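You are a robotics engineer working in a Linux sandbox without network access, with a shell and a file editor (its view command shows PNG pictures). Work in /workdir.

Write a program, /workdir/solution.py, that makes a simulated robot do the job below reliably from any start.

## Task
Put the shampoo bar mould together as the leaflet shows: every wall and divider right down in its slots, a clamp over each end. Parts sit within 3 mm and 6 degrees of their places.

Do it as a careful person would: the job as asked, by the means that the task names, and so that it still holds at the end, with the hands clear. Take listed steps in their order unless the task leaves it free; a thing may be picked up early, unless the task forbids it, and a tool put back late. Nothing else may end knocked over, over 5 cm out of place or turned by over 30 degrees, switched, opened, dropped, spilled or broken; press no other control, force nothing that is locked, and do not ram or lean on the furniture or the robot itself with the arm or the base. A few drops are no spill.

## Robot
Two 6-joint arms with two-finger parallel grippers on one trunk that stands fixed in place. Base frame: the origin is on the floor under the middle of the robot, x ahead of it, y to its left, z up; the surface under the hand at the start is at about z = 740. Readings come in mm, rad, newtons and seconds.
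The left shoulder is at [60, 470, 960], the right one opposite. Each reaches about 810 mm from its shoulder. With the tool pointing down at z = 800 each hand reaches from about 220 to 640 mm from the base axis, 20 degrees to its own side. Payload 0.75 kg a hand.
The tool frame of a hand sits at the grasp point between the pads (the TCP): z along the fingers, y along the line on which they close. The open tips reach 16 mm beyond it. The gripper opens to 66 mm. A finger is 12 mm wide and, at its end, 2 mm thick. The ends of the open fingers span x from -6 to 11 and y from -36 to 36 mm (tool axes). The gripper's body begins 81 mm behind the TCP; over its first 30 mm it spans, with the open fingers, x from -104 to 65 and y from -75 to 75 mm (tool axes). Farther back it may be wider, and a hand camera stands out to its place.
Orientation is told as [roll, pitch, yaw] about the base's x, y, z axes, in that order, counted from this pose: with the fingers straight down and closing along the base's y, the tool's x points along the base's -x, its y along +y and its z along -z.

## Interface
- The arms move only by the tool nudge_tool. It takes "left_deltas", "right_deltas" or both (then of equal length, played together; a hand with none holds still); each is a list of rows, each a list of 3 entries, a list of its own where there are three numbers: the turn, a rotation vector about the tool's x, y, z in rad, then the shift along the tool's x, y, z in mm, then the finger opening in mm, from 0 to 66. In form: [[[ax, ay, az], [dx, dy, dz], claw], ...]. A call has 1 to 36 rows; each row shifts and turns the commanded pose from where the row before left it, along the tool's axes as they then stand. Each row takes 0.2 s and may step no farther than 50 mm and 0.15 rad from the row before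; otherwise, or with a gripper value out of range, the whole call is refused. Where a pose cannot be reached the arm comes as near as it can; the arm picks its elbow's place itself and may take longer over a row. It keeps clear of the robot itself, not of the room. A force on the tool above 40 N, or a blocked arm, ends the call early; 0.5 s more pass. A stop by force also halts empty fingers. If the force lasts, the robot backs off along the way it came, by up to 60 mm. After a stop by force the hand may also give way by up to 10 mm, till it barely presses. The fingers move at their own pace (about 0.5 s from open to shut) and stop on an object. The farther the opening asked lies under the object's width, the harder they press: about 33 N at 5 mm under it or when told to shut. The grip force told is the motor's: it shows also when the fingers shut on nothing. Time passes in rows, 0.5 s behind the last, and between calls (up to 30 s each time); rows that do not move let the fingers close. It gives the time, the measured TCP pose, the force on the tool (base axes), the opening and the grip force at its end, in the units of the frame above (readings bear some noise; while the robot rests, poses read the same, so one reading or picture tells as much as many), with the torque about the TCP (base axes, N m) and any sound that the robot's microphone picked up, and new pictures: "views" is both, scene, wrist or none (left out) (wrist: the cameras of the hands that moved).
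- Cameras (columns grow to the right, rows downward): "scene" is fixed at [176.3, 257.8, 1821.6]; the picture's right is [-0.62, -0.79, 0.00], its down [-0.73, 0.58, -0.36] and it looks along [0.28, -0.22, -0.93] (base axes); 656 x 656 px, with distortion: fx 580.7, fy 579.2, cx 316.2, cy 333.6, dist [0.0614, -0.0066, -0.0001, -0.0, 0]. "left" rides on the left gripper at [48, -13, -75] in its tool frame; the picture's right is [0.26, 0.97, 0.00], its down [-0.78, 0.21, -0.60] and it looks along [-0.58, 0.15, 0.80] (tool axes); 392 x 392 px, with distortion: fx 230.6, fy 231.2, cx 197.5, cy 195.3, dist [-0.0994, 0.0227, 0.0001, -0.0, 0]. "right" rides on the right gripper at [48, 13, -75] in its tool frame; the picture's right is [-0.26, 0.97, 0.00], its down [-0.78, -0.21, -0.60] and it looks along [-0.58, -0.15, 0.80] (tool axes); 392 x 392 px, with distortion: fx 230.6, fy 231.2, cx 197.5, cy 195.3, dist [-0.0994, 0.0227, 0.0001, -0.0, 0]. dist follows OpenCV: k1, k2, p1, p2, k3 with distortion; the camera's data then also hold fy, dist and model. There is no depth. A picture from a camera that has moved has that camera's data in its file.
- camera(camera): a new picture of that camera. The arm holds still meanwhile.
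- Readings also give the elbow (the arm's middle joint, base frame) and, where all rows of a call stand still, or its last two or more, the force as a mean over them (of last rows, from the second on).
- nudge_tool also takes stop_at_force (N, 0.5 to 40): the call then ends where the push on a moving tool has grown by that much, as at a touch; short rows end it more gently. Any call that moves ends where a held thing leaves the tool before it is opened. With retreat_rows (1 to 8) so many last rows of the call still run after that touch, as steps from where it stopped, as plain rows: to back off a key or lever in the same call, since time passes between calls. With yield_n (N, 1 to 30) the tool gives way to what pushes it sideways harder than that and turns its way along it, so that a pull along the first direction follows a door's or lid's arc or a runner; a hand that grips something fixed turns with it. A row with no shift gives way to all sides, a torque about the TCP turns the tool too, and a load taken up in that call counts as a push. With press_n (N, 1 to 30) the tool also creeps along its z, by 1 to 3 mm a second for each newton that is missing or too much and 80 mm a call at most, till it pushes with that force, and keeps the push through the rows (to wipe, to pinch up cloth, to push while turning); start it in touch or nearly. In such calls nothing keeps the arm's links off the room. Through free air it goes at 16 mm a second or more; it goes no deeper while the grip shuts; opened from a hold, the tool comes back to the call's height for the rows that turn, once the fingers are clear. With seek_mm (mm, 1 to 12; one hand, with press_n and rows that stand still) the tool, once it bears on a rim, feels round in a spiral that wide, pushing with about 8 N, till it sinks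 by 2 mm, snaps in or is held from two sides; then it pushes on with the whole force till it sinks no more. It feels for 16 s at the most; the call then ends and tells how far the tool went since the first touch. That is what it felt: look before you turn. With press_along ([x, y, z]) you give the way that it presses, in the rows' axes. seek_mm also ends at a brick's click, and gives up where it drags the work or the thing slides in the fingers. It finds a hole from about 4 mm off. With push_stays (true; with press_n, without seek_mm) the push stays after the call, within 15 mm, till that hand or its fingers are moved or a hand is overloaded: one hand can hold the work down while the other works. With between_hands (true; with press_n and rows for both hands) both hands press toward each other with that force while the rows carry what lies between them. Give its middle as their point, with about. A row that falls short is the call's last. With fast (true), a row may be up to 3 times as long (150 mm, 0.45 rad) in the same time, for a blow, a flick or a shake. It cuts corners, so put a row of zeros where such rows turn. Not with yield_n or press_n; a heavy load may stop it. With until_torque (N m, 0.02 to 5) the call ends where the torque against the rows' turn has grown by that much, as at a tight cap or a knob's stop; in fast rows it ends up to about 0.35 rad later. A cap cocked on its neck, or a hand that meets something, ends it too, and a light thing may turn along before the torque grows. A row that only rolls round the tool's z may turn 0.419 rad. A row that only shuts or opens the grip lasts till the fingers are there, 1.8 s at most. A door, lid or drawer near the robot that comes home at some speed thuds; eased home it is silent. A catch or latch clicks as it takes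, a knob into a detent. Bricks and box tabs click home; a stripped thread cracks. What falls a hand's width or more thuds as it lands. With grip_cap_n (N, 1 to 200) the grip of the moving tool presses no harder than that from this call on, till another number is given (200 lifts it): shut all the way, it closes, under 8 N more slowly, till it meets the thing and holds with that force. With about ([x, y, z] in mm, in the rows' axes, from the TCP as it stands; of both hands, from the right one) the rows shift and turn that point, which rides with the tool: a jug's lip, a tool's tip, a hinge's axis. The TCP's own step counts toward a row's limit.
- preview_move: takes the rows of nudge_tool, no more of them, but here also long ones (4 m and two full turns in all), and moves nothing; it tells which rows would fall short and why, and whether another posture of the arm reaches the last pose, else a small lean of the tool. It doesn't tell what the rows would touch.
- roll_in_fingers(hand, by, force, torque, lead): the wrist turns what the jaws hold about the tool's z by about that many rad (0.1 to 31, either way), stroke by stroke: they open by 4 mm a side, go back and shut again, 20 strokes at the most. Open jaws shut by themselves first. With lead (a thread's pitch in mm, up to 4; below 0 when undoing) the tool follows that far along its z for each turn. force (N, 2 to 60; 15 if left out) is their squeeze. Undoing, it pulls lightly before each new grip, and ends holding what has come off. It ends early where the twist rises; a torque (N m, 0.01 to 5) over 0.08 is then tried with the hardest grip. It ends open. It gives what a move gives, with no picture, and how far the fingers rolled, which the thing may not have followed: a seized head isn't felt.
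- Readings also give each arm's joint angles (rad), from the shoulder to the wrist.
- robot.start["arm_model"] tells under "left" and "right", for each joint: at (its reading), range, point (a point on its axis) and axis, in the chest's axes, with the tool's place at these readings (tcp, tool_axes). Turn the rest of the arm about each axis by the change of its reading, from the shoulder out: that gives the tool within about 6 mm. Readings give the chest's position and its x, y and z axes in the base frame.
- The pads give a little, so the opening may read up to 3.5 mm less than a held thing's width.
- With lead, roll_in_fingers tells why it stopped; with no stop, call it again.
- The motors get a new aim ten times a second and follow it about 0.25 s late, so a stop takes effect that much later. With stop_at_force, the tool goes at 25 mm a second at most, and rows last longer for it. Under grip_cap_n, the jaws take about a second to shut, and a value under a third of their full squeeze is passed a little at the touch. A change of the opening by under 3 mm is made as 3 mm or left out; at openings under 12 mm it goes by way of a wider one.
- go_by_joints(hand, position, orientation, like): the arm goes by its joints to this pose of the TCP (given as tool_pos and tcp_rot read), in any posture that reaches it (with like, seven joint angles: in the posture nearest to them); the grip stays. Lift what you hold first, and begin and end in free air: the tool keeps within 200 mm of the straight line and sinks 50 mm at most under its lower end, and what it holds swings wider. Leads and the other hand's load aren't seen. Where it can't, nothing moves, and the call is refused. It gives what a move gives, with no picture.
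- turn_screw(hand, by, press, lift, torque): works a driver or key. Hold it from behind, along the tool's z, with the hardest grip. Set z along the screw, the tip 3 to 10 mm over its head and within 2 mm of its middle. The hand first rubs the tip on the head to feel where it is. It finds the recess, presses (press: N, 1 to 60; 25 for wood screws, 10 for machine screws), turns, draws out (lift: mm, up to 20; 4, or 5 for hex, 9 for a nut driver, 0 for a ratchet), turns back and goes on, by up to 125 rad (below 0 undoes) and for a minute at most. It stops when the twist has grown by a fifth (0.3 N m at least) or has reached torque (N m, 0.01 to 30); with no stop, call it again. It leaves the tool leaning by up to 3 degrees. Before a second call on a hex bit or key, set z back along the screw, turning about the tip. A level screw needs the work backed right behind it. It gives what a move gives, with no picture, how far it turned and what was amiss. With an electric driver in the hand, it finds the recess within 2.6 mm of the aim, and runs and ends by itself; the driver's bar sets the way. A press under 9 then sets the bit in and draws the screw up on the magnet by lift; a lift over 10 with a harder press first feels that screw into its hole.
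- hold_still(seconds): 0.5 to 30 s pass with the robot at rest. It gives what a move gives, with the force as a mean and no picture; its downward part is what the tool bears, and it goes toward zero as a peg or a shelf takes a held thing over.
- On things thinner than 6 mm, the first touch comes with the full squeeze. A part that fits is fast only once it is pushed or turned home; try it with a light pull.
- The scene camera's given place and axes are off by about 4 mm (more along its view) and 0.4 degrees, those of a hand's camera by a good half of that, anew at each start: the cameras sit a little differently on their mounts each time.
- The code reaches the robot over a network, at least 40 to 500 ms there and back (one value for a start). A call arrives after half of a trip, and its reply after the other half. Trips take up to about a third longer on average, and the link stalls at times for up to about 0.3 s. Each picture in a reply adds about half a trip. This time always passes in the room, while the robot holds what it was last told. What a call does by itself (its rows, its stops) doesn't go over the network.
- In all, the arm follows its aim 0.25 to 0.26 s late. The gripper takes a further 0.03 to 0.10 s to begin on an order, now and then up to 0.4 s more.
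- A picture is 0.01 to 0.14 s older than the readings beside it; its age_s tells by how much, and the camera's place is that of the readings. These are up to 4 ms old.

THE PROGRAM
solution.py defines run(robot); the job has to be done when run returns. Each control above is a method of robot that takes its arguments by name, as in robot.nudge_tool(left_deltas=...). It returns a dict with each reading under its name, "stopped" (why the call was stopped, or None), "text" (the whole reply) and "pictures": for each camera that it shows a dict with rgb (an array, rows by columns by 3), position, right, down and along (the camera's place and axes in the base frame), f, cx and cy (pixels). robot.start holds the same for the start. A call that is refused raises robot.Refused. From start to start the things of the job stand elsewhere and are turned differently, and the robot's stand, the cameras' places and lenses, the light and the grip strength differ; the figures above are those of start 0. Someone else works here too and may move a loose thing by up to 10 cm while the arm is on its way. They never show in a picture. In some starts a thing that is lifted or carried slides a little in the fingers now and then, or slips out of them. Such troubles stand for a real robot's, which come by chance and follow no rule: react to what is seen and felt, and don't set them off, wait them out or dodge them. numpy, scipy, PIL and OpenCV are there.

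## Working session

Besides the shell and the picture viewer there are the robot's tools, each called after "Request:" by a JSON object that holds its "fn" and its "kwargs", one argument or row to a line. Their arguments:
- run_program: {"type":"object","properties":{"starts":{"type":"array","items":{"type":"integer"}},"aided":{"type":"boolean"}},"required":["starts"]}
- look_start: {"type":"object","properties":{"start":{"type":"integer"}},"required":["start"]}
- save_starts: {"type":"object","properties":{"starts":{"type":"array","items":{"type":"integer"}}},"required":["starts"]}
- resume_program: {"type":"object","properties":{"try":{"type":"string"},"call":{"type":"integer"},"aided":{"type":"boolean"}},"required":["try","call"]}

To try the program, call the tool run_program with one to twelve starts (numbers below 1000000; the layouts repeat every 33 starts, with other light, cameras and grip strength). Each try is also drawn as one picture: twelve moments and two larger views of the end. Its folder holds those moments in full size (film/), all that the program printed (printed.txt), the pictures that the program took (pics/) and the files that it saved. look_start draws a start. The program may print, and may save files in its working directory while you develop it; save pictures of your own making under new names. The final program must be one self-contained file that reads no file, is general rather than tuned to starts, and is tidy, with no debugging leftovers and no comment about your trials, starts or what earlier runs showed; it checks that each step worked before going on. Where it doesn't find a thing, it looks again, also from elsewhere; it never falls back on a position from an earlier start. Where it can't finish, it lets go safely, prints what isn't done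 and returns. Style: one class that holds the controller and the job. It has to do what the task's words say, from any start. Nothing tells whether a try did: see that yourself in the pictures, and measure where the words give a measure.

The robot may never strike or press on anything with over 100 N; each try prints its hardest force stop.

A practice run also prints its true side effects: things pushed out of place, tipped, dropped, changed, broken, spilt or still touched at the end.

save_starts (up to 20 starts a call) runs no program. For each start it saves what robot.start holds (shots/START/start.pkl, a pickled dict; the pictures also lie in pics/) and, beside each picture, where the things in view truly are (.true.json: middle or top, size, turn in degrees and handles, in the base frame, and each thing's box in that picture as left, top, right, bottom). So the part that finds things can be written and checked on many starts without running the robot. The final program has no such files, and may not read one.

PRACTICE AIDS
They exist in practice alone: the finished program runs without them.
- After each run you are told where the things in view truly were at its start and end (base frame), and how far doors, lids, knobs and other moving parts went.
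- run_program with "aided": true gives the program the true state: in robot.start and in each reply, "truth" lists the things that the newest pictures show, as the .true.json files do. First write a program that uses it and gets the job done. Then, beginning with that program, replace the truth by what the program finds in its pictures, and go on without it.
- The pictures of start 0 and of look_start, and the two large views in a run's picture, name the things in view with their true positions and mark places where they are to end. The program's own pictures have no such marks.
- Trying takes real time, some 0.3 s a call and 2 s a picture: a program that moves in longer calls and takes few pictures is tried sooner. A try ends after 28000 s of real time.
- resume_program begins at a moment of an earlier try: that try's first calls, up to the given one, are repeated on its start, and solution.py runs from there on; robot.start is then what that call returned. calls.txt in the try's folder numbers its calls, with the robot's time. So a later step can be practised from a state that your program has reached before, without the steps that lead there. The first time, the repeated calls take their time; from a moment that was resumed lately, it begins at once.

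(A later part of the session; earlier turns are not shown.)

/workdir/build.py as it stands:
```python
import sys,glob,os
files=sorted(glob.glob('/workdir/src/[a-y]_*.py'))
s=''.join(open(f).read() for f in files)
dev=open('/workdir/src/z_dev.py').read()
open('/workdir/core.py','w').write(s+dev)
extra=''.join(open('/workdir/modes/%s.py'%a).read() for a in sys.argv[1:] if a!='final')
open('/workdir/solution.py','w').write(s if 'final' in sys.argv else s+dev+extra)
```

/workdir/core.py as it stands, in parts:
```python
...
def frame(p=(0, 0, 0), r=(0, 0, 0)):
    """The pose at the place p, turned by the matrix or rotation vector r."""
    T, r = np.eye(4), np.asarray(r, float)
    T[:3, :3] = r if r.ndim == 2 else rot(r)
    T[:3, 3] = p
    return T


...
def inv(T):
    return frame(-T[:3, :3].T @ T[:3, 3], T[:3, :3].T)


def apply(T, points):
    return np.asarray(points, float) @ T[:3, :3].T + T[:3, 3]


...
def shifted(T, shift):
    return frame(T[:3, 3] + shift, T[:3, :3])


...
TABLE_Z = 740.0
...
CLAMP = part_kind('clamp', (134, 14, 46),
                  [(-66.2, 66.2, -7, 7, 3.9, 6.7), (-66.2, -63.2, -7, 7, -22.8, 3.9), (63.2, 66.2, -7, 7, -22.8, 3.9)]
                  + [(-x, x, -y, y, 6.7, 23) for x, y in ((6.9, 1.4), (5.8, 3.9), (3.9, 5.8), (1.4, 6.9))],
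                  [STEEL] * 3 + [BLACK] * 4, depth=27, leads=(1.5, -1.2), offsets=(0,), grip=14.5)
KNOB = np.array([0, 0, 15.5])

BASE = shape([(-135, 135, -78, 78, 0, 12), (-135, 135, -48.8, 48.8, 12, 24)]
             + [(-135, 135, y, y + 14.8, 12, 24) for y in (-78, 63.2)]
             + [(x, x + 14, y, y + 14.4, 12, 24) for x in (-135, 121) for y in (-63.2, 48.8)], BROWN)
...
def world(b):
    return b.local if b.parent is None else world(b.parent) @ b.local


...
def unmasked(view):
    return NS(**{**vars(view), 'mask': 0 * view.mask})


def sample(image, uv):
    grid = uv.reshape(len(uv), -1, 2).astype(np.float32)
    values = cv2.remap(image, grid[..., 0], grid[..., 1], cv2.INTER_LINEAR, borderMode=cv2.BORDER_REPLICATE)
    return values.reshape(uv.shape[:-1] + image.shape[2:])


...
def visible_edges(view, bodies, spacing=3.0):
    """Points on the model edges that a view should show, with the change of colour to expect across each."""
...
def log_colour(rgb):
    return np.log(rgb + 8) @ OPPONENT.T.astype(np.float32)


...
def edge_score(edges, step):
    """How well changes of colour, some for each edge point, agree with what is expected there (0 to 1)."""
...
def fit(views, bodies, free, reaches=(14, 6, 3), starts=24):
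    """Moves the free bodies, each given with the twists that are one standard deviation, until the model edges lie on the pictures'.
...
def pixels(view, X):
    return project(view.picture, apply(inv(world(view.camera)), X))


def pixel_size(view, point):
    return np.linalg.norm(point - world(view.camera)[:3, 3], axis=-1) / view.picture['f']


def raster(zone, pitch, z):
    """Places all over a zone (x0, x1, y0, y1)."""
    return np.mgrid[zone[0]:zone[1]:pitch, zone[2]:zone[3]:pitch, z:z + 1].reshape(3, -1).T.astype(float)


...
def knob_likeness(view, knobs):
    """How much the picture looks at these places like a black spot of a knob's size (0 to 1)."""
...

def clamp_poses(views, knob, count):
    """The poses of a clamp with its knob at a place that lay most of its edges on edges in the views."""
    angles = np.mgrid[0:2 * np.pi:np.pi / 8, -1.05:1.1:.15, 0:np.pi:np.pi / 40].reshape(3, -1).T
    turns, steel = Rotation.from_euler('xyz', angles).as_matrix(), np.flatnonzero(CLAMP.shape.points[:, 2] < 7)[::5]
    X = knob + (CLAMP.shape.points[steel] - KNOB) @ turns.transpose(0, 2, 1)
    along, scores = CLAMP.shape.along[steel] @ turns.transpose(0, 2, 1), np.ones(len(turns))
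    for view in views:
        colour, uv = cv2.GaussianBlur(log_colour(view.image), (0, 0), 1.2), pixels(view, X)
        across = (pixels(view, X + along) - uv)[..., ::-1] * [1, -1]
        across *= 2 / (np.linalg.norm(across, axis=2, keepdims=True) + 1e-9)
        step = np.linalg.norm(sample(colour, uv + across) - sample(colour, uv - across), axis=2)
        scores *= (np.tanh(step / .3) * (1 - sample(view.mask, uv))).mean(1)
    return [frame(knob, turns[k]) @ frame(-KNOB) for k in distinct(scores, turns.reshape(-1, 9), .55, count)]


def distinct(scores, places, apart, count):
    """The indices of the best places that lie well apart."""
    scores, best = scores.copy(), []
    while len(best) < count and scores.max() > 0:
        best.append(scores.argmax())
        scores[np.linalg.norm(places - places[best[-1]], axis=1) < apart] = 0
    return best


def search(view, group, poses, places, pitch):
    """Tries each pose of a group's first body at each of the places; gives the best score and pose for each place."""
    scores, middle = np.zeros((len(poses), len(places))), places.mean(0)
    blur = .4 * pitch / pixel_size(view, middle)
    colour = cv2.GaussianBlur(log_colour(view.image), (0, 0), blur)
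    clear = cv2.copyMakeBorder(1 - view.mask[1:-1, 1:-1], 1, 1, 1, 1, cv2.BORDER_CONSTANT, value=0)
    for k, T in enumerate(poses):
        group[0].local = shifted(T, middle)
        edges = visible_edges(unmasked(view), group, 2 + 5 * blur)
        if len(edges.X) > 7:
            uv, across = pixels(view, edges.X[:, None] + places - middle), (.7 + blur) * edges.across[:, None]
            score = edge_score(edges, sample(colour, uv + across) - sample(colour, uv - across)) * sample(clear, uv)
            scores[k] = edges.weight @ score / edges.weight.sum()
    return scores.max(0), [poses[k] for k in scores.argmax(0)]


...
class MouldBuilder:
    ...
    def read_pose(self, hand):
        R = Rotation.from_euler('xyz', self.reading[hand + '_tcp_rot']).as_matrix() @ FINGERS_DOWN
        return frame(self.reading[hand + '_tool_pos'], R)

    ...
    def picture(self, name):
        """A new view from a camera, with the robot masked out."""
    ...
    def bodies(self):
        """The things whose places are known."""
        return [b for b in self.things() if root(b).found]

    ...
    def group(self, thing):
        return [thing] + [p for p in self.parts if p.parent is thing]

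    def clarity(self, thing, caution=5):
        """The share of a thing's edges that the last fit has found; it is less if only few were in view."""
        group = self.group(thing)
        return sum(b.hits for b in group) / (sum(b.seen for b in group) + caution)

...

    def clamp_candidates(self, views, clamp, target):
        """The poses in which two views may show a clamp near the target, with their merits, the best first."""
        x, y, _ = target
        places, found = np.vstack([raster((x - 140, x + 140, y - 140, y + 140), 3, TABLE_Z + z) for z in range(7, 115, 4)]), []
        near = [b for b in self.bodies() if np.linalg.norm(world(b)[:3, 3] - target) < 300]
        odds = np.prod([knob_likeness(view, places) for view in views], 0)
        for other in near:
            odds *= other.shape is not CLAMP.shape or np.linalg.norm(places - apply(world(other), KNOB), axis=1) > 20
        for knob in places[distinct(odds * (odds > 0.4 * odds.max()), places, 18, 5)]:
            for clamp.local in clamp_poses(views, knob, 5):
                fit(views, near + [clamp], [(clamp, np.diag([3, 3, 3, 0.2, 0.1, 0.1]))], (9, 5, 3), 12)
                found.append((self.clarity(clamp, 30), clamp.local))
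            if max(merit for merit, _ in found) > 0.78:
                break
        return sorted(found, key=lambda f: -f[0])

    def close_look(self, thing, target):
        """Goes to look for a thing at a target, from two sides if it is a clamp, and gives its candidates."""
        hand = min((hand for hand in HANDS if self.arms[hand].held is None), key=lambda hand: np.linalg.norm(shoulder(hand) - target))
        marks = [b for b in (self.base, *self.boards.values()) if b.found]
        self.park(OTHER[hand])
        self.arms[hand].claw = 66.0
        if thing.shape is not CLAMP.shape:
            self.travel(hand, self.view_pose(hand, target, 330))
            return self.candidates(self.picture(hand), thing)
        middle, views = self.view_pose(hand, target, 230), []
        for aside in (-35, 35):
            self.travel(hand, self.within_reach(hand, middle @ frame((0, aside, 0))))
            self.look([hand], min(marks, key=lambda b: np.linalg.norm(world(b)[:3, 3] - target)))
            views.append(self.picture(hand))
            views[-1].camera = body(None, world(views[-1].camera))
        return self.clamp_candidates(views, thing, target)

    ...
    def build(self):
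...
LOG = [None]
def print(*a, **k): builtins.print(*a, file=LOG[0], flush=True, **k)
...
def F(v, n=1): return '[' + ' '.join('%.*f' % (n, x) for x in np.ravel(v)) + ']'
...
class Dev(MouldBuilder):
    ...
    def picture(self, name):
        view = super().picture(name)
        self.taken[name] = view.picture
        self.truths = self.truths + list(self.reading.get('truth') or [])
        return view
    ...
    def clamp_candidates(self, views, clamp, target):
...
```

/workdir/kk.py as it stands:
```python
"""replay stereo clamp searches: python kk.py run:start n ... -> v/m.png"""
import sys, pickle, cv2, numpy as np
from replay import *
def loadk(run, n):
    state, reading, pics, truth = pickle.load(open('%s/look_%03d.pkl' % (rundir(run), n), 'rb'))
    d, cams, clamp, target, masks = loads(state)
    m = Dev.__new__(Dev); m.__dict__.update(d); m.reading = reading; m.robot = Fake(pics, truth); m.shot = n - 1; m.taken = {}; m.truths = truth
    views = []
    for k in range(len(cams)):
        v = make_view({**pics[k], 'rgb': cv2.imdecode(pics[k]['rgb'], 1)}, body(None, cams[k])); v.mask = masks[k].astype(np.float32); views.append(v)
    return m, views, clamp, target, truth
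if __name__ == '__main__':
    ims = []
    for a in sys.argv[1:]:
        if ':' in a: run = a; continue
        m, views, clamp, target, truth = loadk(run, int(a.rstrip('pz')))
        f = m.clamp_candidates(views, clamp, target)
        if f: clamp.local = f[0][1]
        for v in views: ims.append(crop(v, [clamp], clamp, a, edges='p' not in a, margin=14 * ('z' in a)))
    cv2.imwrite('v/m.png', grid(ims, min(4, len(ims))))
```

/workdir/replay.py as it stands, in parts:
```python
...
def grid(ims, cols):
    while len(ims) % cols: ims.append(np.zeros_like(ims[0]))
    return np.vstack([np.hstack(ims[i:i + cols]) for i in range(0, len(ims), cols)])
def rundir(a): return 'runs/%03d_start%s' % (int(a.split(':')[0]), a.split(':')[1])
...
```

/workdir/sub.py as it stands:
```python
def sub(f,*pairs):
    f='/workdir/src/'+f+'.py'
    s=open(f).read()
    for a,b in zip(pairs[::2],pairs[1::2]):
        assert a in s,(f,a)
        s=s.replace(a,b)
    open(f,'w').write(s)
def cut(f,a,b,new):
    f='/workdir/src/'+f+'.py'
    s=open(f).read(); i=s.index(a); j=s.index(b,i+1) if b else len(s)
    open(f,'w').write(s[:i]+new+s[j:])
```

View /workdir/v/m.png

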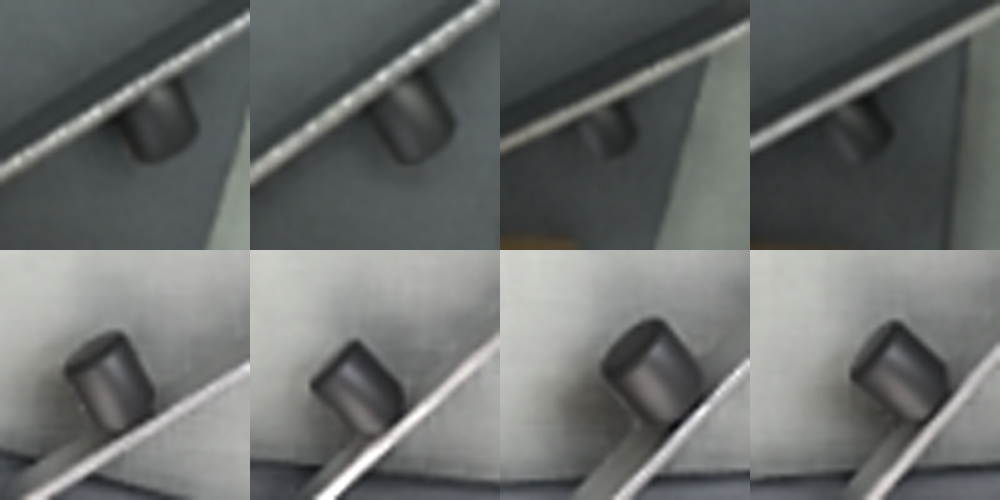

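```bash
cd /workdir && for s in 22:115 22:118 24:120 24:130; do r=${s%%:*}; n=${s##*:}; echo "## $s"; grep -B4 -A2 -m1 "slipped out" runs/0${r}_start$n/log.txt | cut -c1-130; grep thud runs/0${r}_start$n/log.txt; done; ls runs/022_start118 | grep -v look_ | head; grep -n "" runs/022_start118/calls.txt | sed -n 1,3p | cut -c1-200
```

```text
## 22:115
== pull left base [492.7 21.8] 15 -> [360.0 30.0] -54 room [83 67 45 29 24 21 21 38]
    L10 base 0.95 abs [-5.5 4.9] yaw 17 true -164 # *base 412/427 0.1s left jump [0.4 3.7 -3.1] [0.1 -0.4 -0.3] q [0.78 0.73 1.04 
    L11 base 0.92 abs [-5.5 4.9] yaw 17 true -164 # *base 294/313 0.1s left jump [-0.2 -0.2 -0.7] [-0.4 -0.3 -0.4] q [0.79 0.82 1.
    L12 base 0.87 abs [-9.4 3.5] yaw 13 true -167 # *base 187/210 0.1s left jump [-2.6 -1.8 2.6] [0.0 1.5 -1.3] q [0.78 0.86 1.21 
  !! SETBACK the base has slipped out of the fingers t 64.5 L 12 l w 22.1 z 774 r w 66.0 z 974
    C13 scene base [0.95 0.70] abs [-5.2 6.3] yaw 11 true -169 
== pull left base [486.8 27.3] 11 -> [360.0 30.0] -54 room [71 78 76 73 52 35 23 38]
## 22:118
  plan cost 0.10 tilt 0 lean -18 tips [0 0 9] w 11.8 # q [0.89 0.49 1.68 -0.20 0.66 0.55]
    L88 clamp 0.87 rel [-0.9 -0.4 -0.3] # base 31/48 *clamp 245/276 side 222/240 side 65/66 long 226/246 end 114/125 short 187/190
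    L89 clamp 0.83 rel [-1.6 -0.9 -0.8] # base 36/51 *clamp 230/271 side 188/200 side 85/85 long 211/229 end 122/138 short 182/189
  !! stop right [397 -89 870] t 732.9 e tool; the commanded pose is now the measured one []
  !! SETBACK the clamp has slipped out of the fingers t 738.9 L 89 l w 65.6 z 989 r w 0.0 z 861
    C90 scene base [0.94 0.67] abs [2.8 2.1] yaw -58 true 122 
    C91 scene clamp [0.40 0.37] abs [39.4 -218.7 -64.3] dyaw 71 tilt 4 
## 24:120
== pick right clamp [372 -286 762] t 843.6
    L88 base 0.94 abs [-0.7 5.8] yaw -60 true -59 # *base 22/22 side 124/138 side 78/78 long 63/66 end 68/71 short 88/93 short 105
    L89 clamp 0.91 abs [-3.9 3.7 -1.1] dyaw -1 tilt 4 # base 28/30 board 285/355 *clamp 217/233 0.1s right jump [-5.3 2.4 -1.8] [1
  !! stop right [372 -280 822] t 866.7 e tool; the commanded pose is now the measured one []
  !! SETBACK the clamp has slipped out of the fingers t 866.7 L 89 l w 65.9 z 951 r w 0.0 z 822
    C90 scene base [0.92 0.67] abs [-4.1 -1.3] yaw -59 true -59 
== pick right clamp [371 -276 766] t 884.7
## 24:130
== pick right clamp [431 -326 772] t 652.9
    L80 base 0.96 abs [-0.2 7.5] yaw -54 true -54 # side 104/111 side 67/71 long 54/54 end 73/76 short 93/93 short 112/113 short 3
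    L81 clamp 0.88 abs [0.3 8.0 -1.3] dyaw -0 tilt 9 # base 75/81 board 181/263 *clamp 147/163 end 45/50 short 0/18 0.2s right jum
  !! stop right [434 -322 828] t 679.3 e tool; the commanded pose is now the measured one []
  !! SETBACK the clamp has slipped out of the fingers t 679.3 L 81 l w 65.6 z 946 r w 0.0 z 828
    C82 scene base [0.94 0.68] abs [1.0 5.6] yaw -54 true -54 
== pick right clamp [430 -327 771] t 696.6
calls.txt
film
film.png
log.txt
pics
printed.txt
solution.py
1:1 4.5 s nudge_tool
2:2 5.4 s go_by_joints
3:3 6.5 s nudge_tool
```

```bash
cd /workdir && grep -B5 -A3 -m1 "clamp has slipped out" runs/022_start115/log.txt | cut -c1-150; for s in 22:118 24:120 24:130; do r=${s%%:*}; n=${s##*:}; echo "## $s"; cat runs/0${r}_start$n/printed.txt | head -5 | cut -c1-200; done; grep -h "plan cost" runs/024_start1*/log.txt | awk '{print $(NF-8), $(NF-7)}' | head -3; for f in runs/02[24]_start1*/log.txt; do echo $f $(grep -E "^  (in[0-9]|down)" $f | sed 's/.*slip//' | tr -d '[]' | awk '{m=0; for(i=1;i<=6;i++){v=$i<0?-$i:$i; if(v>m)m=v}; if(m>6)c++} END{print c+0}'); done | tr '\n' ' ' | sed 's/runs\///g; s/\/log.txt//g'
```

```text
## 22:118
## 24:120
## 24:130
11.5 #
11.3 #
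9.1 #
022_start104 0 022_start106 4 022_start109 2 022_start110 0 022_start111 2 022_start112 2 022_start113 2 022_start114 0 022_start115 4 022_start116 0 022_start117 0 022_start118 2 024_start120 6 024_start121 2 024_start122 2 024_start123 2 024_start124 2 024_start125 4 024_start126 4 024_start127 0 024_start128 2 024_start129 2 024_start130 0 024_start131 2 
```

```bash
cd /workdir && grep -E "!!|== pick right clamp|== pick left clamp|== stand" runs/022_start115/log.txt | cut -c1-150 | tail -12; for f in runs/024_start12[056]/log.txt runs/022_start106/log.txt; do echo $f; grep -E "^  in[0-9]" $f | awk '{printf "%s ", $2; sub(/.*slip/,""); print}' | tr -d '[]' | awk '{m=0; for(i=2;i<=7;i++){v=$i<0?-$i:$i; if(v>m)m=v}; if(m>5)print}'; done
```

```text
  !! SETBACK the base has slipped out of the fingers t 64.5 L 12 l w 22.1 z 774 r w 66.0 z 974
  !! SETBACK the base has slipped out of the fingers t 103.7 L 18 l w 18.2 z 774 r w 66.0 z 975
  !! SETBACK the base has slipped out of the fingers t 134.6 L 22 l w 19.7 z 774 r w 66.0 z 975
  !! SETBACK the base has slipped out of the fingers t 174.6 L 30 l w 19.3 z 774 r w 66.0 z 976
== pick right clamp [407 -272 768] t 693.3
== pick left clamp [418 389 768] t 745.5
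  !! stop left [410 390 889] t 769.1 e tool; the commanded pose is now the measured one []
  !! SETBACK the left arm was stopped on its way t 769.1 L 105 l w 0.0 z 889 r w 66.0 z 961
== stand up left
== pick left clamp [312 292 763] t 880.7
runs/024_start120/log.txt
end  -2.6 0.2 -12.3 -0.6 6.9 0.2
end  19.2 -2.8 -33.3 -5.3 -29.5 -1.3
long  -2.1 -0.0 -9.3 0.0 0.1 -0.1
runs/024_start125/log.txt
end  0.1 -0.0 6.6 0.1 0.2 -0.1
long  -0.2 -0.3 6.2 -0.0 -0.1 -0.2
clamp  -5.1 -0.2 3.8 -0.1 1.0 -0.2
runs/024_start126/log.txt
end  -1.7 0.4 7.1 -0.1 7.9 0.1
short  -1.3 0.3 7.8 -0.1 -0.5 0.1
runs/022_start106/log.txt
side  0.0 -0.2 -6.2 -1.1 -1.0 -0.1
long  1.2 -0.1 -8.5 -0.1 1.0 -0.1
```

```bash
cd /workdir && cat > p10.py <<'EOF'
from sub import *
cut('d_vis','def clamp_poses(','def distinct(','')
cut('d_vis','def search(',None,'''def search(views, group, poses, places, pitch):
    """Tries each pose of a group's first body at each of the places; gives the best score and pose for each place."""
    scores, middle = np.zeros((len(poses), len(places))), places.mean(0)
    for view in views:
        blur = .4 * pitch / pixel_size(view, middle)
        colour = cv2.GaussianBlur(log_colour(view.image), (0, 0), blur)
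        clear = cv2.copyMakeBorder(1 - view.mask[1:-1, 1:-1], 1, 1, 1, 1, cv2.BORDER_CONSTANT, value=0)
        for k, T in enumerate(poses):
            group[0].local = shifted(T, middle)
            edges = visible_edges(unmasked(view), group, 2 + 5 * blur)
            if len(edges.X) > 7:
                uv, across = pixels(view, edges.X[:, None] + places - middle), (.7 + blur) * edges.across[:, None]
                score = edge_score(edges, sample(colour, uv + across) - sample(colour, uv - across)) * sample(clear, uv)
                scores[k] += edges.weight @ score / edges.weight.sum()
    return scores.max(0), [poses[k] for k in scores.argmax(0)]
''')
sub('f_find','search(view, group,','search([view], group,')
cut('f_find','    def clamp_candidates(','    def close_look(','''    def clamp_candidates(self, views, clamp, target):
        """The poses in which two views may show a clamp near the target, with their merits, the best first."""
        x, y, _ = target
        knobs, found = np.vstack([raster((x - 150, x + 150, y - 150, y + 150), 4, TABLE_Z + z) for z in range(7, 115, 8)]), []
        near = [b for b in self.bodies() if np.linalg.norm(world(b)[:3, 3] - target) < 300]
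        odds = np.prod([knob_likeness(view, knobs) for view in views], 0)
        for other in near:
            odds *= other.shape is not CLAMP.shape or np.linalg.norm(knobs - apply(world(other), KNOB), axis=1) > 25
        knobs = knobs[np.argsort(-odds)[:min(2000, (odds > 0.2).sum())]]
        for roll, pitch in CLAMP_RESTS * (len(knobs) > 0):
            poses = [frame(r=Rotation.from_euler('xyz', (roll, pitch, yaw)).as_matrix()) @ frame(-KNOB)
                     for yaw in np.arange(0, 2 * np.pi if roll or pitch else np.pi, 0.08)]
            scores, best = search(views, [clamp], poses, knobs, 4)
            for k in distinct(scores, knobs, 12, 4):
                clamp.local = shifted(best[k], knobs[k])
                fit(views, near + [clamp], [(clamp, np.diag([3, 3, 3, 0.04, 0.08, 0.08]))], (8, 4, 3), 12)
                found.append((self.clarity(clamp, 30), clamp.local))
            if any(merit > 0.78 for merit, _ in found):
                break
        return sorted(found, key=lambda f: -f[0])

''')
sub('c_parts','''KNOB = np.array([0, 0, 15.5])
''','''KNOB = np.array([0, 0, 15.5])
# The ways (roll, pitch) in which a clamp may rest: on its feet, on its side, or with one end on something.
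CLAMP_RESTS = [(0, 0), (np.pi / 2, 0)] + [(roll, pitch) for roll in (np.pi / 2, 0) for pitch in (0.3, -0.3, 0.6, -0.6) if roll or pitch > 0]
''')
EOF
python p10.py && python build.py survey && cat > t19.py <<'EOF'
from kk import *
import re
for a in sys.argv[1:]:
    run,ns=a.rsplit(':',1)
    ns=[int(n) for n in ns.split(',')] if ns else [int(n) for n in re.findall(r'    K(\d+)',open(rundir(run)+'/log.txt').read())]
    print(run)
    for n in ns:
        m, views, clamp, target, truth = loadk(run,n)
        m.clamp_candidates(views,clamp,target)
EOF
(python t19.py 26:1: 26:9: > o1.txt 2>&1 &) ; python t19.py 26:18:6,9,12,21,33 ; sleep 20; cat o1.txt
```

```text
26:18
    K6 at [428 225] [0.66 0.50] abs [42.6 -55.0 -0.1] dyaw 3 tilt 90 up [-0.03 1.00 -0.04] 14s
    K9 at [470 309] [0.87 0.64] abs [-2.3 2.0 -1.7] dyaw 2 tilt 90 up [0.02 1.00 0.05] 4s
    K12 at [401 278] [0.81 0.56] abs [-3.3 0.8 0.6] dyaw 5 tilt 90 up [0.09 0.99 0.04] 3s
    K21 at [401 378] [0.79 0.66] abs [-2.7 1.3 1.0] dyaw 2 tilt 90 up [0.03 1.00 0.01] 2s
    K33 at [501 378] [0.84 0.66] abs [-2.5 1.7 0.4] dyaw 1 tilt 90 up [-0.04 1.00 0.04] 4s
26:1
    K6 at [398 365] [0.85 0.54] abs [-0.5 -0.1 0.8] dyaw 1 tilt 4 up [0.06 -0.01 1.00] 1s
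    K9 at [360 -311] [0.83 0.47] abs [1.8 0.4 -1.3] dyaw 1 tilt 90 up [0.03 1.00 0.03] 4s
26:9
    K6 at [358 278] [0.87 0.43] abs [5.9 0.6 2.9] dyaw -0 tilt 4 up [-0.06 0.02 1.00] 2s
    K9 at [398 -364] [0.88 0.58] abs [2.3 5.2 -0.1] dyaw -3 tilt 90 up [0.12 0.99 -0.01] 4s
    K12 at [455 -388] [0.88 0.47] abs [2.8 5.4 1.0] dyaw -3 tilt 90 up [0.13 0.99 -0.08] 4s
    K15 at [317 -329] [0.80 0.46] abs [2.5 5.4 -0.7] dyaw 0 tilt 90 up [0.04 1.00 -0.02] 3s
    K18 at [417 -429] [0.84 0.62] abs [2.7 5.1 0.0] dyaw -3 tilt 90 up [0.12 0.99 -0.01] 4s
```

```bash
cd /workdir && cat > modes/drop.py <<'EOF'

TRIES = 9
class Dropper(Dev):
    fuse = None
    def pick(self, hand, part, seats):
        super().pick(hand, part, seats)
        if part.kind is CLAMP and LEFT[hand] > 0:
            self.fuse = int(np.random.default_rng(int(self.reading['time_s'] * 10)).integers(3, 36))
    def send(self, hand, commands):
        arm = self.arms[hand]
        if self.fuse is not None and arm.held is not None and arm.held.kind is CLAMP:
            if self.fuse < len(commands):
                super().send(hand, commands[:self.fuse])
                self.fuse = None
                for arm.claw in (30.0, 0.0):
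                    super().send(hand, [arm.command] * 3)
                LEFT[hand] -= 1
                print('== DROP', hand, F(world(arm.held)[:3, 3], 0), 'on base', F(apply(inv(world(self.base)), world(arm.held)[:3, 3]), 0))
                arm.command, arm.command_known = self.read_pose(hand), False
                return False
            self.fuse -= len(commands)
        return super().send(hand, commands)
LEFT = {}
def run(robot):
    LOG[0] = open('log.txt', 'w')
    LEFT.update(left=2, right=2)
    m = Dropper(robot)
    m.build()
    print('== end t', m.reading['time_s'], 'fitted', sum(map(m.fitted, m.parts)))
EOF
python build.py drop
```

```text
(no output)
```

Request:
{"fn": "run_program", "kwargs": {
  "starts": [104,110,117,118,125,129],
  "aided": true
}}

```text
start 104: the program ran to its end; ended at 1538 s after 785 calls; force stops 2, the hardest at 62 N; side effects: md clamp1 was dropped, not set down; md clamp0 was dropped, not set down; picture: runs/027_start104/film.png
truly, at the start (base frame, mm): mould base middle [589.0, 77.0, 752.0], turned -87.0 degrees; mould side middle [520.0, 375.0, 780.0], turned -90.0 degrees; mould end middle [655.0, -163.0, 774.0], turned -90.0 degrees; mould clamp middle [367.0, -219.0, 763.0], turned -70.0 degrees; mould side middle [585.0, 375.0, 780.0], turned -90.0 degrees; mould end middle [655.0, -307.0, 774.0], turned -90.0 degrees; mould clamp middle [355.0, 378.0, 763.0], turned 153.0 degrees; long divider middle [655.0, 375.0, 774.0], turned -90.0 degrees; short divider middle [520.0, -163.0, 780.0], turned -90.0 degrees; short divider middle [520.0, -307.0, 780.0], turned -90.0 degrees; short divider middle [585.0, -163.0, 780.0], turned -90.0 degrees; short divider middle [585.0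, -307.0, 780.0], turned -90.0 degrees; parts board middle [555.0, -235.0, 759.0], turned -90.0 degrees; parts board middle [555.0, 375.0, 759.0], turned -90.0 degrees
truly, at the end (base frame, mm): mould base middle [380.0, 55.0, 752.0], turned -62.0 degrees; mould side middle [430.0, 81.0, 783.0], turned 118.0 degrees; mould end middle [331.0, 148.0, 789.0], turned -152.0 degrees; mould clamp middle [430.0, -38.0, 810.0], turned -152.0 degrees; mould side middle [331.0, 29.0, 783.0], turned -62.0 degrees; mould end middle [430.0, -38.0, 789.0], turned 28.0 degrees; mould clamp middle [332.0, 147.0, 810.0], turned 28.0 degrees; long divider middle [381.0, 54.0, 789.0], turned -62.0 degrees; short divider middle [409.0, 1.0, 795.0], turned -152.0 degrees; short divider middle [390.0, 37.0, 795.0], turned 28.0 degrees; short divider middle [371.0, 72.0, 795.0], turned -152.0 degrees; short divider middle [352.0, 107.0, 795.0], turned 28.0 degrees

start 110: the program ran to its end; ended at 1570 s after 754 calls; force stops 3, the hardest at 62 N; side effects: none; picture: runs/027_start110/film.png
truly, at the start (base frame, mm): mould base middle [486.0, -11.0, 752.0], turned 159.0 degrees; mould side middle [517.0, 305.0, 780.0], turned -90.0 degrees; mould end middle [651.0, -282.0, 774.0], turned -92.0 degrees; mould clamp middle [427.0, -380.0, 773.0], turned -168.0 degrees; mould side middle [582.0, 305.0, 780.0], turned -90.0 degrees; mould end middle [646.0, -426.0, 774.0], turned -92.0 degrees; mould clamp middle [388.0, 376.0, 767.0], turned 32.0 degrees; long divider middle [652.0, 305.0, 774.0], turned -90.0 degrees; short divider middle [516.0, -278.0, 780.0], turned -92.0 degrees; short divider middle [511.0, -422.0, 780.0], turned -92.0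 degrees; short divider middle [581.0, -280.0, 780.0], turned -92.0 degrees; short divider middle [576.0, -424.0, 780.0], turned -92.0 degrees; parts board middle [549.0, -351.0, 759.0], turned -92.0 degrees; parts board middle [552.0, 305.0, 759.0], turned -90.0 degrees; teal t-shirt middle [556.0, -618.0, 776.0], its own corners (two of the hem, then the upper outer ends) [[569.0, -700.0, 746.0], [552.0, -631.0, 745.0], [660.0, -571.0, 745.0], [481.0, -675.0, 745.0]], the middle of its top edge [581.0, -540.0, 750.0], 19% lying open; laundry tub middle [565.0, -626.0, 782.0], turned -90.0 degrees
truly, at the end (base frame, mm): mould base middle [363.0, -7.0, 752.0], turned 131.0 degrees; mould side middle [405.0, 30.0, 783.0], turned 131.0 degrees; mould end middle [293.0, 72.0, 789.0], turned -139.0 degrees; mould clamp middle [432.0, -85.0, 810.0], turned -139.0 degrees; mould side middle [320.0, -43.0, 783.0], turned -49.0 degrees; mould end middle [432.0, -85.0, 789.0], turned 41.0 degrees; mould clamp middle [293.0, 72.0, 810.0], turned -139.0 degrees; long divider middle [362.0, -6.0, 789.0], turned -49.0 degrees; short divider middle [402.0, -52.0, 795.0], turned 41.0 degrees; short divider middle [375.0, -21.0, 795.0], turned 41.0 degrees; short divider middle [349.0, 9.0, 795.0], turned -139.0 degrees; short divider middle [323.0, 39.0, 795.0], turned 41.0 degrees

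start 117: the program ran to its end; ended at 3783 s after 1341 calls; force stops 1, the hardest at 55 N; side effects: none; picture: runs/027_start117/film.png
truly, at the start (base frame, mm): mould base middle [515.0, -44.0, 752.0], turned 28.0 degrees; mould side middle [504.0, 263.0, 780.0], turned -97.0 degrees; mould end middle [649.0, -268.0, 774.0], turned -89.0 degrees; mould clamp middle [374.0, -386.0, 763.0], turned -82.0 degrees; mould side middle [569.0, 256.0, 780.0], turned -97.0 degrees; mould end middle [652.0, -412.0, 774.0], turned -89.0 degrees; mould clamp middle [457.0, 379.0, 756.0], turned 119.0 degrees; long divider middle [639.0, 248.0, 774.0], turned -97.0 degrees; short divider middle [514.0, -270.0, 780.0], turned -89.0 degrees; short divider middle [517.0, -414.0, 780.0], turned -89.0 degrees; short divider middle [579.0, -269.0, 780.0], turned -89.0 degrees; short divider middle [582.0, -413.0, 780.0], turned -89.0 degrees; parts board middle [551.0, -342.0, 759.0], turned -89.0 degrees; teal t-shirt middle [556.0, -618.0, 776.0], its own corners (two of the hem, then the upper outer ends) [[569.0, -700.0, 746.0], [552.0, -631.0, 745.0], [660.0, -571.0, 745.0], [481.0, -675.0, 745.0]], the middle of its top edge [581.0, -540.0, 750.0], 19% lying open; parts board middle [539.0, 259.0, 759.0], turned -97.0 degrees; laundry tub middle [565.0, -626.0, 782.0], turned -90.0 degrees
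truly, at the end (base frame, mm): mould base middle [345.0, 5.0, 752.0], turned -48.0 degrees; mould side middle [387.0, 42.0, 783.0], turned 132.0 degrees; mould end middle [275.0, 84.0, 789.0], turned -138.0 degrees; mould clamp middle [415.0, -74.0, 810.0], turned -138.0 degrees; mould side middle [303.0, -32.0, 783.0], turned -48.0 degrees; mould end middle [415.0, -73.0, 789.0], turned 41.0 degrees; mould clamp middle [269.0, 56.0, 821.0], turned 34.0 degrees; long divider middle [345.0, 6.0, 789.0], turned -48.0 degrees; short divider middle [385.0, -39.0, 795.0], turned 42.0 degrees; short divider middle [358.0, -9.0, 795.0], turned 42.0 degrees; short divider middle [332.0, 21.0, 795.0], turned 42.0 degrees; short divider middle [305.0, 51.0, 795.0], turned 42.0 degrees

start 118: the program ran to its end; ended at 3120 s after 1074 calls; force stops 0; side effects: none; picture: runs/027_start118/film.png
truly, at the start (base frame, mm): mould base middle [491.0, -3.0, 752.0], turned 161.0 degrees; mould side middle [520.0, 275.0, 780.0], turned -90.0 degrees; mould end middle [655.0, -276.0, 774.0], turned -93.0 degrees; mould clamp middle [422.0, -321.0, 771.0], turned 46.0 degrees; mould side middle [585.0, 275.0, 780.0], turned -90.0 degrees; mould end middle [646.0, -420.0, 774.0], turned -93.0 degrees; mould clamp middle [438.0, 324.0, 773.0], turned -36.0 degrees; long divider middle [655.0, 275.0, 774.0], turned -90.0 degrees; short divider middle [520.0, -269.0, 780.0], turned -93.0 degrees; short divider middle [512.0, -413.0, 780.0], turned -93.0 degrees; short divider middle [585.0, -272.0, 780.0], turned -93.0 degrees; short divider middle [577.0, -416.0, 780.0], turned -93.0 degrees; parts board middle [551.0, -343.0, 759.0], turned -93.0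 degrees; parts board middle [555.0, 275.0, 759.0], turned -90.0 degrees
truly, at the end (base frame, mm): mould base middle [345.0, -4.0, 752.0], turned 130.0 degrees; mould side middle [388.0, 33.0, 783.0], turned 130.0 degrees; mould end middle [277.0, 77.0, 789.0], turned -140.0 degrees; mould clamp middle [393.0, -82.0, 821.0], turned 39.0 degrees; mould side middle [302.0, -39.0, 783.0], turned -50.0 degrees; mould end middle [413.0, -84.0, 789.0], turned 40.0 degrees; mould clamp middle [435.0, 324.0, 773.0], turned -37.0 degrees; long divider middle [345.0, -3.0, 789.0], turned -50.0 degrees; short divider middle [384.0, -49.0, 795.0], turned 40.0 degrees; short divider middle [358.0, -19.0, 795.0], turned 40.0 degrees; short divider middle [332.0, 12.0, 795.0], turned -140.0 degrees; short divider middle [306.0, 42.0, 795.0], turned 40.0 degrees

start 125: the program ran to its end; ended at 3758 s after 1361 calls; force stops 0; side effects: none; picture: runs/027_start125/film.png
truly, at the start (base frame, mm): mould base middle [517.0, 31.0, 752.0], turned -7.0 degrees; mould side middle [515.0, 370.0, 780.0], turned -86.0 degrees; mould end middle [659.0, -177.0, 774.0], turned -90.0 degrees; mould clamp middle [364.0, -214.0, 763.0], turned -64.0 degrees; mould side middle [580.0, 375.0, 780.0], turned -86.0 degrees; mould end middle [660.0, -321.0, 774.0], turned -90.0 degrees; mould clamp middle [365.0, 415.0, 763.0], turned -89.0 degrees; long divider middle [650.0, 379.0, 774.0], turned -86.0 degrees; short divider middle [524.0, -178.0, 780.0], turned -90.0 degrees; short divider middle [525.0, -322.0, 780.0], turned -90.0 degrees; short divider middle [589.0, -177.0, 780.0], turned -90.0 degrees; short divider middle [590.0, -321.0, 780.0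], turned -90.0 degrees; parts board middle [560.0, -250.0, 759.0], turned -90.0 degrees; parts board middle [550.0, 373.0, 759.0], turned -86.0 degrees
truly, at the end (base frame, mm): mould base middle [353.0, 45.0, 752.0], turned -49.0 degrees; mould side middle [395.0, 82.0, 783.0], turned 131.0 degrees; mould end middle [285.0, 125.0, 789.0], turned -139.0 degrees; mould clamp middle [422.0, -34.0, 810.0], turned -139.0 degrees; mould side middle [311.0, 9.0, 783.0], turned -49.0 degrees; mould end middle [422.0, -33.0, 789.0], turned 41.0 degrees; mould clamp middle [240.0, -8.0, 763.0], turned 75.0 degrees; long divider middle [354.0, 46.0, 789.0], turned -49.0 degrees; short divider middle [393.0, 0.0, 795.0], turned 41.0 degrees; short divider middle [366.0, 31.0, 795.0], turned 41.0 degrees; short divider middle [340.0, 61.0, 795.0], turned -139.0 degrees; short divider middle [314.0, 91.0, 795.0], turned 41.0 degrees

start 129: the program ran to its end; ended at 1694 s after 749 calls; force stops 0; side effects: none; picture: runs/027_start129/film.png
truly, at the start (base frame, mm): mould base middle [503.0, -24.0, 752.0], turned 162.0 degrees; mould side middle [509.0, 265.0, 780.0], turned -96.0 degrees; mould end middle [651.0, -269.0, 774.0], turned -90.0 degrees; mould clamp middle [427.0, -379.0, 772.0], turned -34.0 degrees; mould side middle [574.0, 259.0, 780.0], turned -96.0 degrees; mould end middle [650.0, -413.0, 774.0], turned -90.0 degrees; mould clamp middle [416.0, 354.0, 767.0], turned -10.0 degrees; long divider middle [644.0, 252.0, 774.0], turned -96.0 degrees; short divider middle [516.0, -268.0, 780.0], turned -90.0 degrees; short divider middle [515.0, -412.0, 780.0], turned -90.0 degrees; short divider middle [581.0, -268.0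, 780.0], turned -90.0 degrees; short divider middle [580.0, -412.0, 780.0], turned -90.0 degrees; parts board middle [544.0, 262.0, 759.0], turned -96.0 degrees; parts board middle [550.0, -340.0, 759.0], turned -90.0 degrees
truly, at the end (base frame, mm): mould base middle [345.0, -3.0, 752.0], turned 132.0 degrees; mould side middle [386.0, 35.0, 783.0], turned 132.0 degrees; mould end middle [275.0, 76.0, 789.0], turned -138.0 degrees; mould clamp middle [414.0, -81.0, 810.0], turned -138.0 degrees; mould side middle [303.0, -40.0, 783.0], turned -48.0 degrees; mould end middle [414.0, -81.0, 789.0], turned 42.0 degrees; mould clamp middle [275.0, 75.0, 810.0], turned -138.0 degrees; long divider middle [344.0, -2.0, 789.0], turned -49.0 degrees; short divider middle [384.0, -48.0, 795.0], turned 42.0 degrees; short divider middle [358.0, -17.0, 795.0], turned 42.0 degrees; short divider middle [331.0, 13.0, 795.0], turned 42.0 degrees; short divider middle [304.0, 42.0, 795.0], turned 42.0 degrees
```

```bash
cd /workdir; for s in 104 110 129; do echo "#### $s"; grep -E "!!|DROP|    K|== stand|centre|== end|Not done" runs/027_start$s/log.txt | sed 's/ #.*//' | cut -c1-130 | head -42; done
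```

```text
#### 104
    K6 at [364 377] [0.76 0.67] abs [-3.6 -1.5 10.6] dyaw -1 tilt 0 up [0.06 0.02 1.00] 15s
    K9 at [371 -224] [0.83 0.44] abs [0.2 -3.4 0.6] dyaw 0 tilt 0 up [-0.00 0.01 1.00] 2s
  !! thud 662.9
== DROP right [371 -209 880] on base [227 -135 140]
  !! SETBACK the right arm was stopped on its way t 664.2 L 83 l w 65.5 z 951 r w 0.0 z 903
    K87 at [371 -221] [0.83] abs [3.9 -2.9 -0.4] dyaw 1 tilt 0 up [0.00 -0.01 1.00] 1s
== DROP right [428 -42 850] on base [106 -7 110]
  !! SETBACK the clamp has slipped out of the fingers t 727.5 L 90 l w 65.5 z 953 r w 0.0 z 873
    K94 at [431 -78] [0.39 0.38] abs [101.9 -155.5 -81.4] dyaw -19 tilt 13 up [-0.53 0.04 0.85] 20s
    K97 at [416 6] [0.46 0.40] abs [-9.3 64.6 -33.5] dyaw -88 tilt 13 up [0.25 0.97 0.04] 28s
    K100 at [326 -44] [0.54 0.50] abs [-13.3 131.5 -26.5] dyaw 40 tilt 13 up [-0.29 0.05 0.96] 24s
    K103 at [426 -144] [0.53 0.52] abs [158.6 -87.0 -73.6] dyaw -28 tilt 13 up [-0.20 -0.06 0.98] 20s
    K106 at [426 56] [0.36 0.34] abs [-32.4 118.4 -38.3] dyaw 2 tilt 13 up [0.14 0.99 -0.01] 26s
    K109 at [526 -44] [0.39 0.37] abs [219.3 -149.6 -55.6] dyaw -28 tilt 13 up [-0.03 0.03 1.00] 18s
    K112 at [326 -144] [0.52 0.50] abs [-10.8 34.4 -18.7] dyaw 39 tilt 13 up [-0.62 0.01 0.79] 22s
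    K115 at [326 56] [0.76 0.58] abs [3.5 -6.5 -2.9] dyaw -9 tilt 13 up [0.11 -0.01 0.99] 31s
  centre1  near [-1.2 -0.9 -1.0] far [-1.2 -0.5 0.9] F [-0 -0 6]
  !! thud 1103.3
== DROP left [363 356 877] on base [-278 125 137]
  !! SETBACK the left arm was stopped on its way t 1104.6 L 124 l w 0.0 z 901 r w 65.9 z 949
    K128 at [324 338] [0.82 0.59] abs [-0.3 -0.0 7.4] dyaw -2 tilt 90 up [-0.07 1.00 -0.03] 3s
== stand up left
  !! stop left [301 302 762] t 1202.2 ): the force on the tool passed its limit at 62 N  []
  !! SETBACK the clamp is not in the fingers t 1202.2 L 132 l w 34.4 z 762 r w 65.9 z 967
== stand up left
  !! stop left [296 305 761] t 1246.1 ): the force on the tool passed its limit at 60 N  []
  !! SETBACK the clamp is not in the fingers t 1246.1 L 135 l w 34.6 z 761 r w 65.9 z 967
== stand up left
  !! thud 1340.4
== DROP left [318 230 878] on base [-190 23 138]
  !! SETBACK the left arm was stopped on its way t 1341.7 L 141 l w 0.0 z 902 r w 65.9 z 945
    K145 at [309 245] [0.74 0.71] abs [-0.1 -3.0 -3.1] dyaw -1 tilt 90 up [-0.02 1.00 -0.03] 14s
== stand up left
  centre2  near [-1.4 -0.8 0.4] far [-1.4 -0.8 0.7] F [-1 1 9]
== end t 1537.9 fitted 11
#### 110
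    K6 at [382 378] [0.84] abs [-6.1 0.7 1.4] dyaw 1 tilt 4 up [0.06 -0.02 1.00] 1s
    K9 at [423 -387] [0.83 0.54] abs [-2.9 2.5 1.9] dyaw 1 tilt 9 up [0.13 -0.04 0.99] 2s
== DROP right [423 -372 844] on base [318 -201 104]
  !! SETBACK the right arm was stopped on its way t 751.3 L 81 l w 65.9 z 942 r w 0.0 z 867
    K85 at [423 -396] [0.86 0.42] abs [-0.3 -1.0 2.4] dyaw 1 tilt 10 up [0.16 -0.01 0.99] 1s
== DROP right [425 -81 855] on base [103 -4 115]
  !! SETBACK the clamp has slipped out of the fingers t 821.9 L 88 l w 65.9 z 941 r w 0.0 z 878
    K92 at [435 -168] [0.83 0.65] abs [-3.0 6.6 -0.2] dyaw 0 tilt 90 up [0.14 0.99 -0.03] 5s
== stand up right
  !! stop right [289 -221 766] t 901.6 ): the force on the tool passed its limit at 50 N  []
  centre1  near [-0.5 -0.4 -0.5] far [-0.5 -0.1 -0.0] F [-2 -1 6]
  !! thud 1049.0
== DROP left [355 293 878] on base [-224 192 138]
  !! SETBACK the left arm was stopped on its way t 1050.6 L 106 l w 0.0 z 901 r w 66.1 z 960
    K110 at [295 296] [0.82 0.56] abs [-0.1 3.2 0.0] dyaw -1 tilt 90 up [0.02 1.00 -0.03] 2s
== stand up left
  !! stop left [309 299 771] t 1099.7 ): the force on the tool passed its limit at 40 N  []
  !! stop left [312 297 770] t 1104.6 ): the force on the tool passed its limit at 62 N  []
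  !! SETBACK the clamp is not in the fingers t 1104.6 L 112 l w 20.5 z 770 r w 66.1 z 969
== stand up left
== DROP left [286 71 855] on base [-104 -8 115]
  !! SETBACK the clamp has slipped out of the fingers t 1268.6 L 121 l w 0.0 z 877 r w 66.1 z 948
    K125 at [307 71] [0.51 0.48] abs [10.5 25.9 -0.1] dyaw 85 tilt 0 up [0.53 0.85 -0.06] 27s
    K128 at [295 8] [0.47 0.39] abs [59.3 -41.3 -61.0] dyaw -6 tilt 14 up [-0.24 0.03 0.97] 31s
    K131 at [184 69] [0.44 0.39] abs [-62.5 -17.2 -90.2] dyaw 82 tilt 14 up [-0.25 -0.00 0.97] 12s
    K134 at [284 169] [0.52 0.49] abs [48.1 74.9 -88.5] dyaw -8 tilt 14 up [-0.25 -0.03 0.97] 15s
    K137 at [384 69] [0.51 0.51] abs [54.2 -44.6 -56.6] dyaw -7 tilt 14 up [-0.32 0.00 0.95] 31s
    K140 at [184 -31] [0.80 0.56] abs [-3.4 3.7 0.9] dyaw 0 tilt 14 up [0.22 0.03 0.98] 1s
  !! stop left [190 59 935] t 1479.4 None ['4 (row 14: the arm would meet the other arm; short by 4.0 mm and 0.035 rad)']
  !! SETBACK the left arm was stopped on its way t 1479.4 L 140 l w 66.1 z 935 r w 66.1 z 907
  centre1  near [-0.5 0.6 -0.6] far [-0.5 0.2 -0.7] F [-0 -0 7]
== end t 1569.6 fitted 11
#### 129
    K6 at [442 220] [0.54 0.53] abs [14.3 7.3 -23.1] dyaw -12 tilt 4 up [-0.52 0.06 0.85] 16s
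    K9 at [469 289] [0.80 0.53] abs [1.3 -1.2 4.6] dyaw -1 tilt 4 up [-0.06 -0.04 1.00] 11s
    K12 at [442 -373] [0.83 0.42] abs [4.9 2.0 -3.1] dyaw -1 tilt 9 up [-0.15 -0.05 0.99] 2s
== DROP right [414 -88 877] on base [110 -14 137]
  !! SETBACK the right arm was stopped on its way t 769.7 L 83 l w 65.5 z 945 r w 0.0 z 903
    K87 at [453 -145] [0.81 0.79] abs [7.5 1.0 -0.5] dyaw -0 tilt 90 up [0.03 0.99 -0.11] 4s
== stand up right
  !! thud 941.9
== DROP right [292 -204 880] on base [114 -181 140]
  !! SETBACK the right arm was stopped on its way t 943.9 L 94 l w 65.5 z 938 r w 0.0 z 904
    K98 at [292 -210] [0.46 0.38] abs [112.5 133.9 49.1] dyaw -26 tilt 0 up [0.55 0.83 0.01] 19s
    K101 at [196 -237] [0.76 0.52] abs [8.6 4.0 -1.2] dyaw -0 tilt 0 up [-0.02 -0.01 1.00] 11s
  centre1  near [-0.1 0.3 4.7] far [0.0 1.5 0.3] F [4 6 10]
== DROP left [287 84 878] on base [-105 6 138]
  !! SETBACK the left arm was stopped on its way t 1102.8 L 110 l w 0.0 z 903 r w 66.1 z 993
    K114 at [293 87] [0.54 0.53] abs [3.1 26.4 23.8] dyaw 76 tilt 0 up [-0.40 0.92 0.07] 26s
    K117 at [290 15] [0.52 0.50] abs [17.4 -37.9 -0.3] dyaw -56 tilt 0 up [0.05 1.00 -0.00] 37s
    K120 at [186 83] [0.43 0.42] abs [26.8 50.8 -80.7] dyaw -57 tilt 13 up [-0.56 0.83 0.03] 7s
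    K123 at [286 183] [0.47 0.39] abs [45.8 60.7 -87.7] dyaw -76 tilt 13 up [-0.44 0.03 0.90] 15s
    K126 at [386 83] [0.49 0.47] abs [49.1 -64.2 -70.9] dyaw 11 tilt 13 up [-0.50 0.02 0.87] 31s
    K129 at [186 -17] [0.54 0.49] abs [53.8 29.2 -31.1] dyaw 4 tilt 13 up [0.30 0.95 0.01] 18s
    K132 at [186 183] [0.79 0.74] abs [11.1 -1.1 -1.9] dyaw -4 tilt 13 up [-0.26 -0.01 0.97] 11s
== DROP left [280 74 846] on base [-104 -6 106]
  !! SETBACK the clamp has slipped out of the fingers t 1390.0 L 136 l w 0.0 z 864 r w 66.1 z 1015
    K140 at [298 75] [0.58 0.56] abs [-8.2 14.6 11.5] dyaw 88 tilt 0 up [-0.26 0.09 0.96] 25s
    K143 at [289 12] [0.55 0.42] abs [12.1 -29.2 -2.2] dyaw 87 tilt 0 up [0.54 0.84 0.08] 35s
    K146 at [182 74] [0.48 0.35] abs [-27.1 -51.9 -50.5] dyaw 84 tilt 13 up [-0.61 -0.04 0.79] 12s
    K149 at [282 174] [0.49 0.42] abs [72.7 -1.5 -34.5] dyaw 47 tilt 13 up [0.54 0.84 0.04] 16s
    K152 at [382 74] [0.41 0.39] abs [50.7 -27.4 -42.4] dyaw 2 tilt 13 up [0.28 0.96 0.02] 32s
    K155 at [182 -26] [0.82 0.53] abs [8.8 2.3 -0.2] dyaw -2 tilt 13 up [0.22 0.02 0.97] 2s
  !! stop left [193 50 934] t 1605.1 None [' (row 17: the arm would meet the other arm; short by 10.0 mm and 0.122 rad)']
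  !! SETBACK the left arm was stopped on its way t 1605.1 L 155 l w 66.1 z 934 r w 66.1 z 898
  !! stop right [173 -59 898] t 1608.4 None ['ow 2 (row 2: the arm would meet the other arm; short by 7.0 mm and 0.0 rad)']
  centre1  near [-0.2 -1.0 -0.9] far [-0.2 0.2 -0.0] F [-0 -0 6]
== end t 1693.7 fitted 11
```

```bash
cd /workdir && cat > kv.py <<'EOF'
from kk import *
ims=[]
for a in sys.argv[1:]:
    if ':' in a: run=a; continue
    m, views, clamp, target, truth = loadk(run,int(a))
    t=min([t for t in truth if t['name']=='mould clamp'],key=lambda t:np.linalg.norm(np.array(t['centre'])-world(clamp)[:3,3]))
    x,y,_=target
    places=np.vstack([raster((x - 150, x + 150, y - 150, y + 150), 4, TABLE_Z + z) for z in range(7, 115, 8)])
    L=[knob_likeness(v,places) for v in views]; odds=L[0]*L[1]
    near=np.linalg.norm(places-t['centre']-[0,0,10],axis=1)<20
    k=np.argmax(odds*near+1e-6*near); print(run,a,t['centre'],t.get('tilt'),'knob',places[k],'%.2f %.2f %.2f'%(odds[k],L[0][k],L[1][k]),'rank',(odds>odds[k]).sum(),'n>.2',(odds>.2).sum())
    ims+= [v.picture['rgb'][...,::-1] for v in views]
cv2.imwrite('v/m.png',grid(ims,4))
EOF
python kv.py 27:104 94 97 27:110 125 27:129 98 114 132
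```

```text
27:104 94 [417.0, -46.0, 821.0] 13 knob [400.7 -44.5 827. ] 0.24 0.54 0.44 rank 380 n>.2 527
27:104 97 [417.0, -46.0, 821.0] 13 knob [433.7 -48.5 835. ] 0.01 0.20 0.05 rank 6802 n>.2 748
27:110 125 [281.0, 64.0, 821.0] 14 knob [292.5  72.8 843. ] 0.60 0.93 0.65 rank 54 n>.2 565
27:129 98 [285.0, -207.0, 763.0] 0 knob [ 289.6 -203.5  771. ] 0.94 0.96 0.98 rank 0 n>.2 463
27:129 114 [281.0, 80.0, 822.0] 13 knob [287.2  89.2 843. ] 0.74 0.86 0.85 rank 1 n>.2 615
27:129 132 [281.0, 80.0, 822.0] 13 knob [291.7  84.7 835. ] 0.97 0.99 0.99 rank 0 n>.2 107
```

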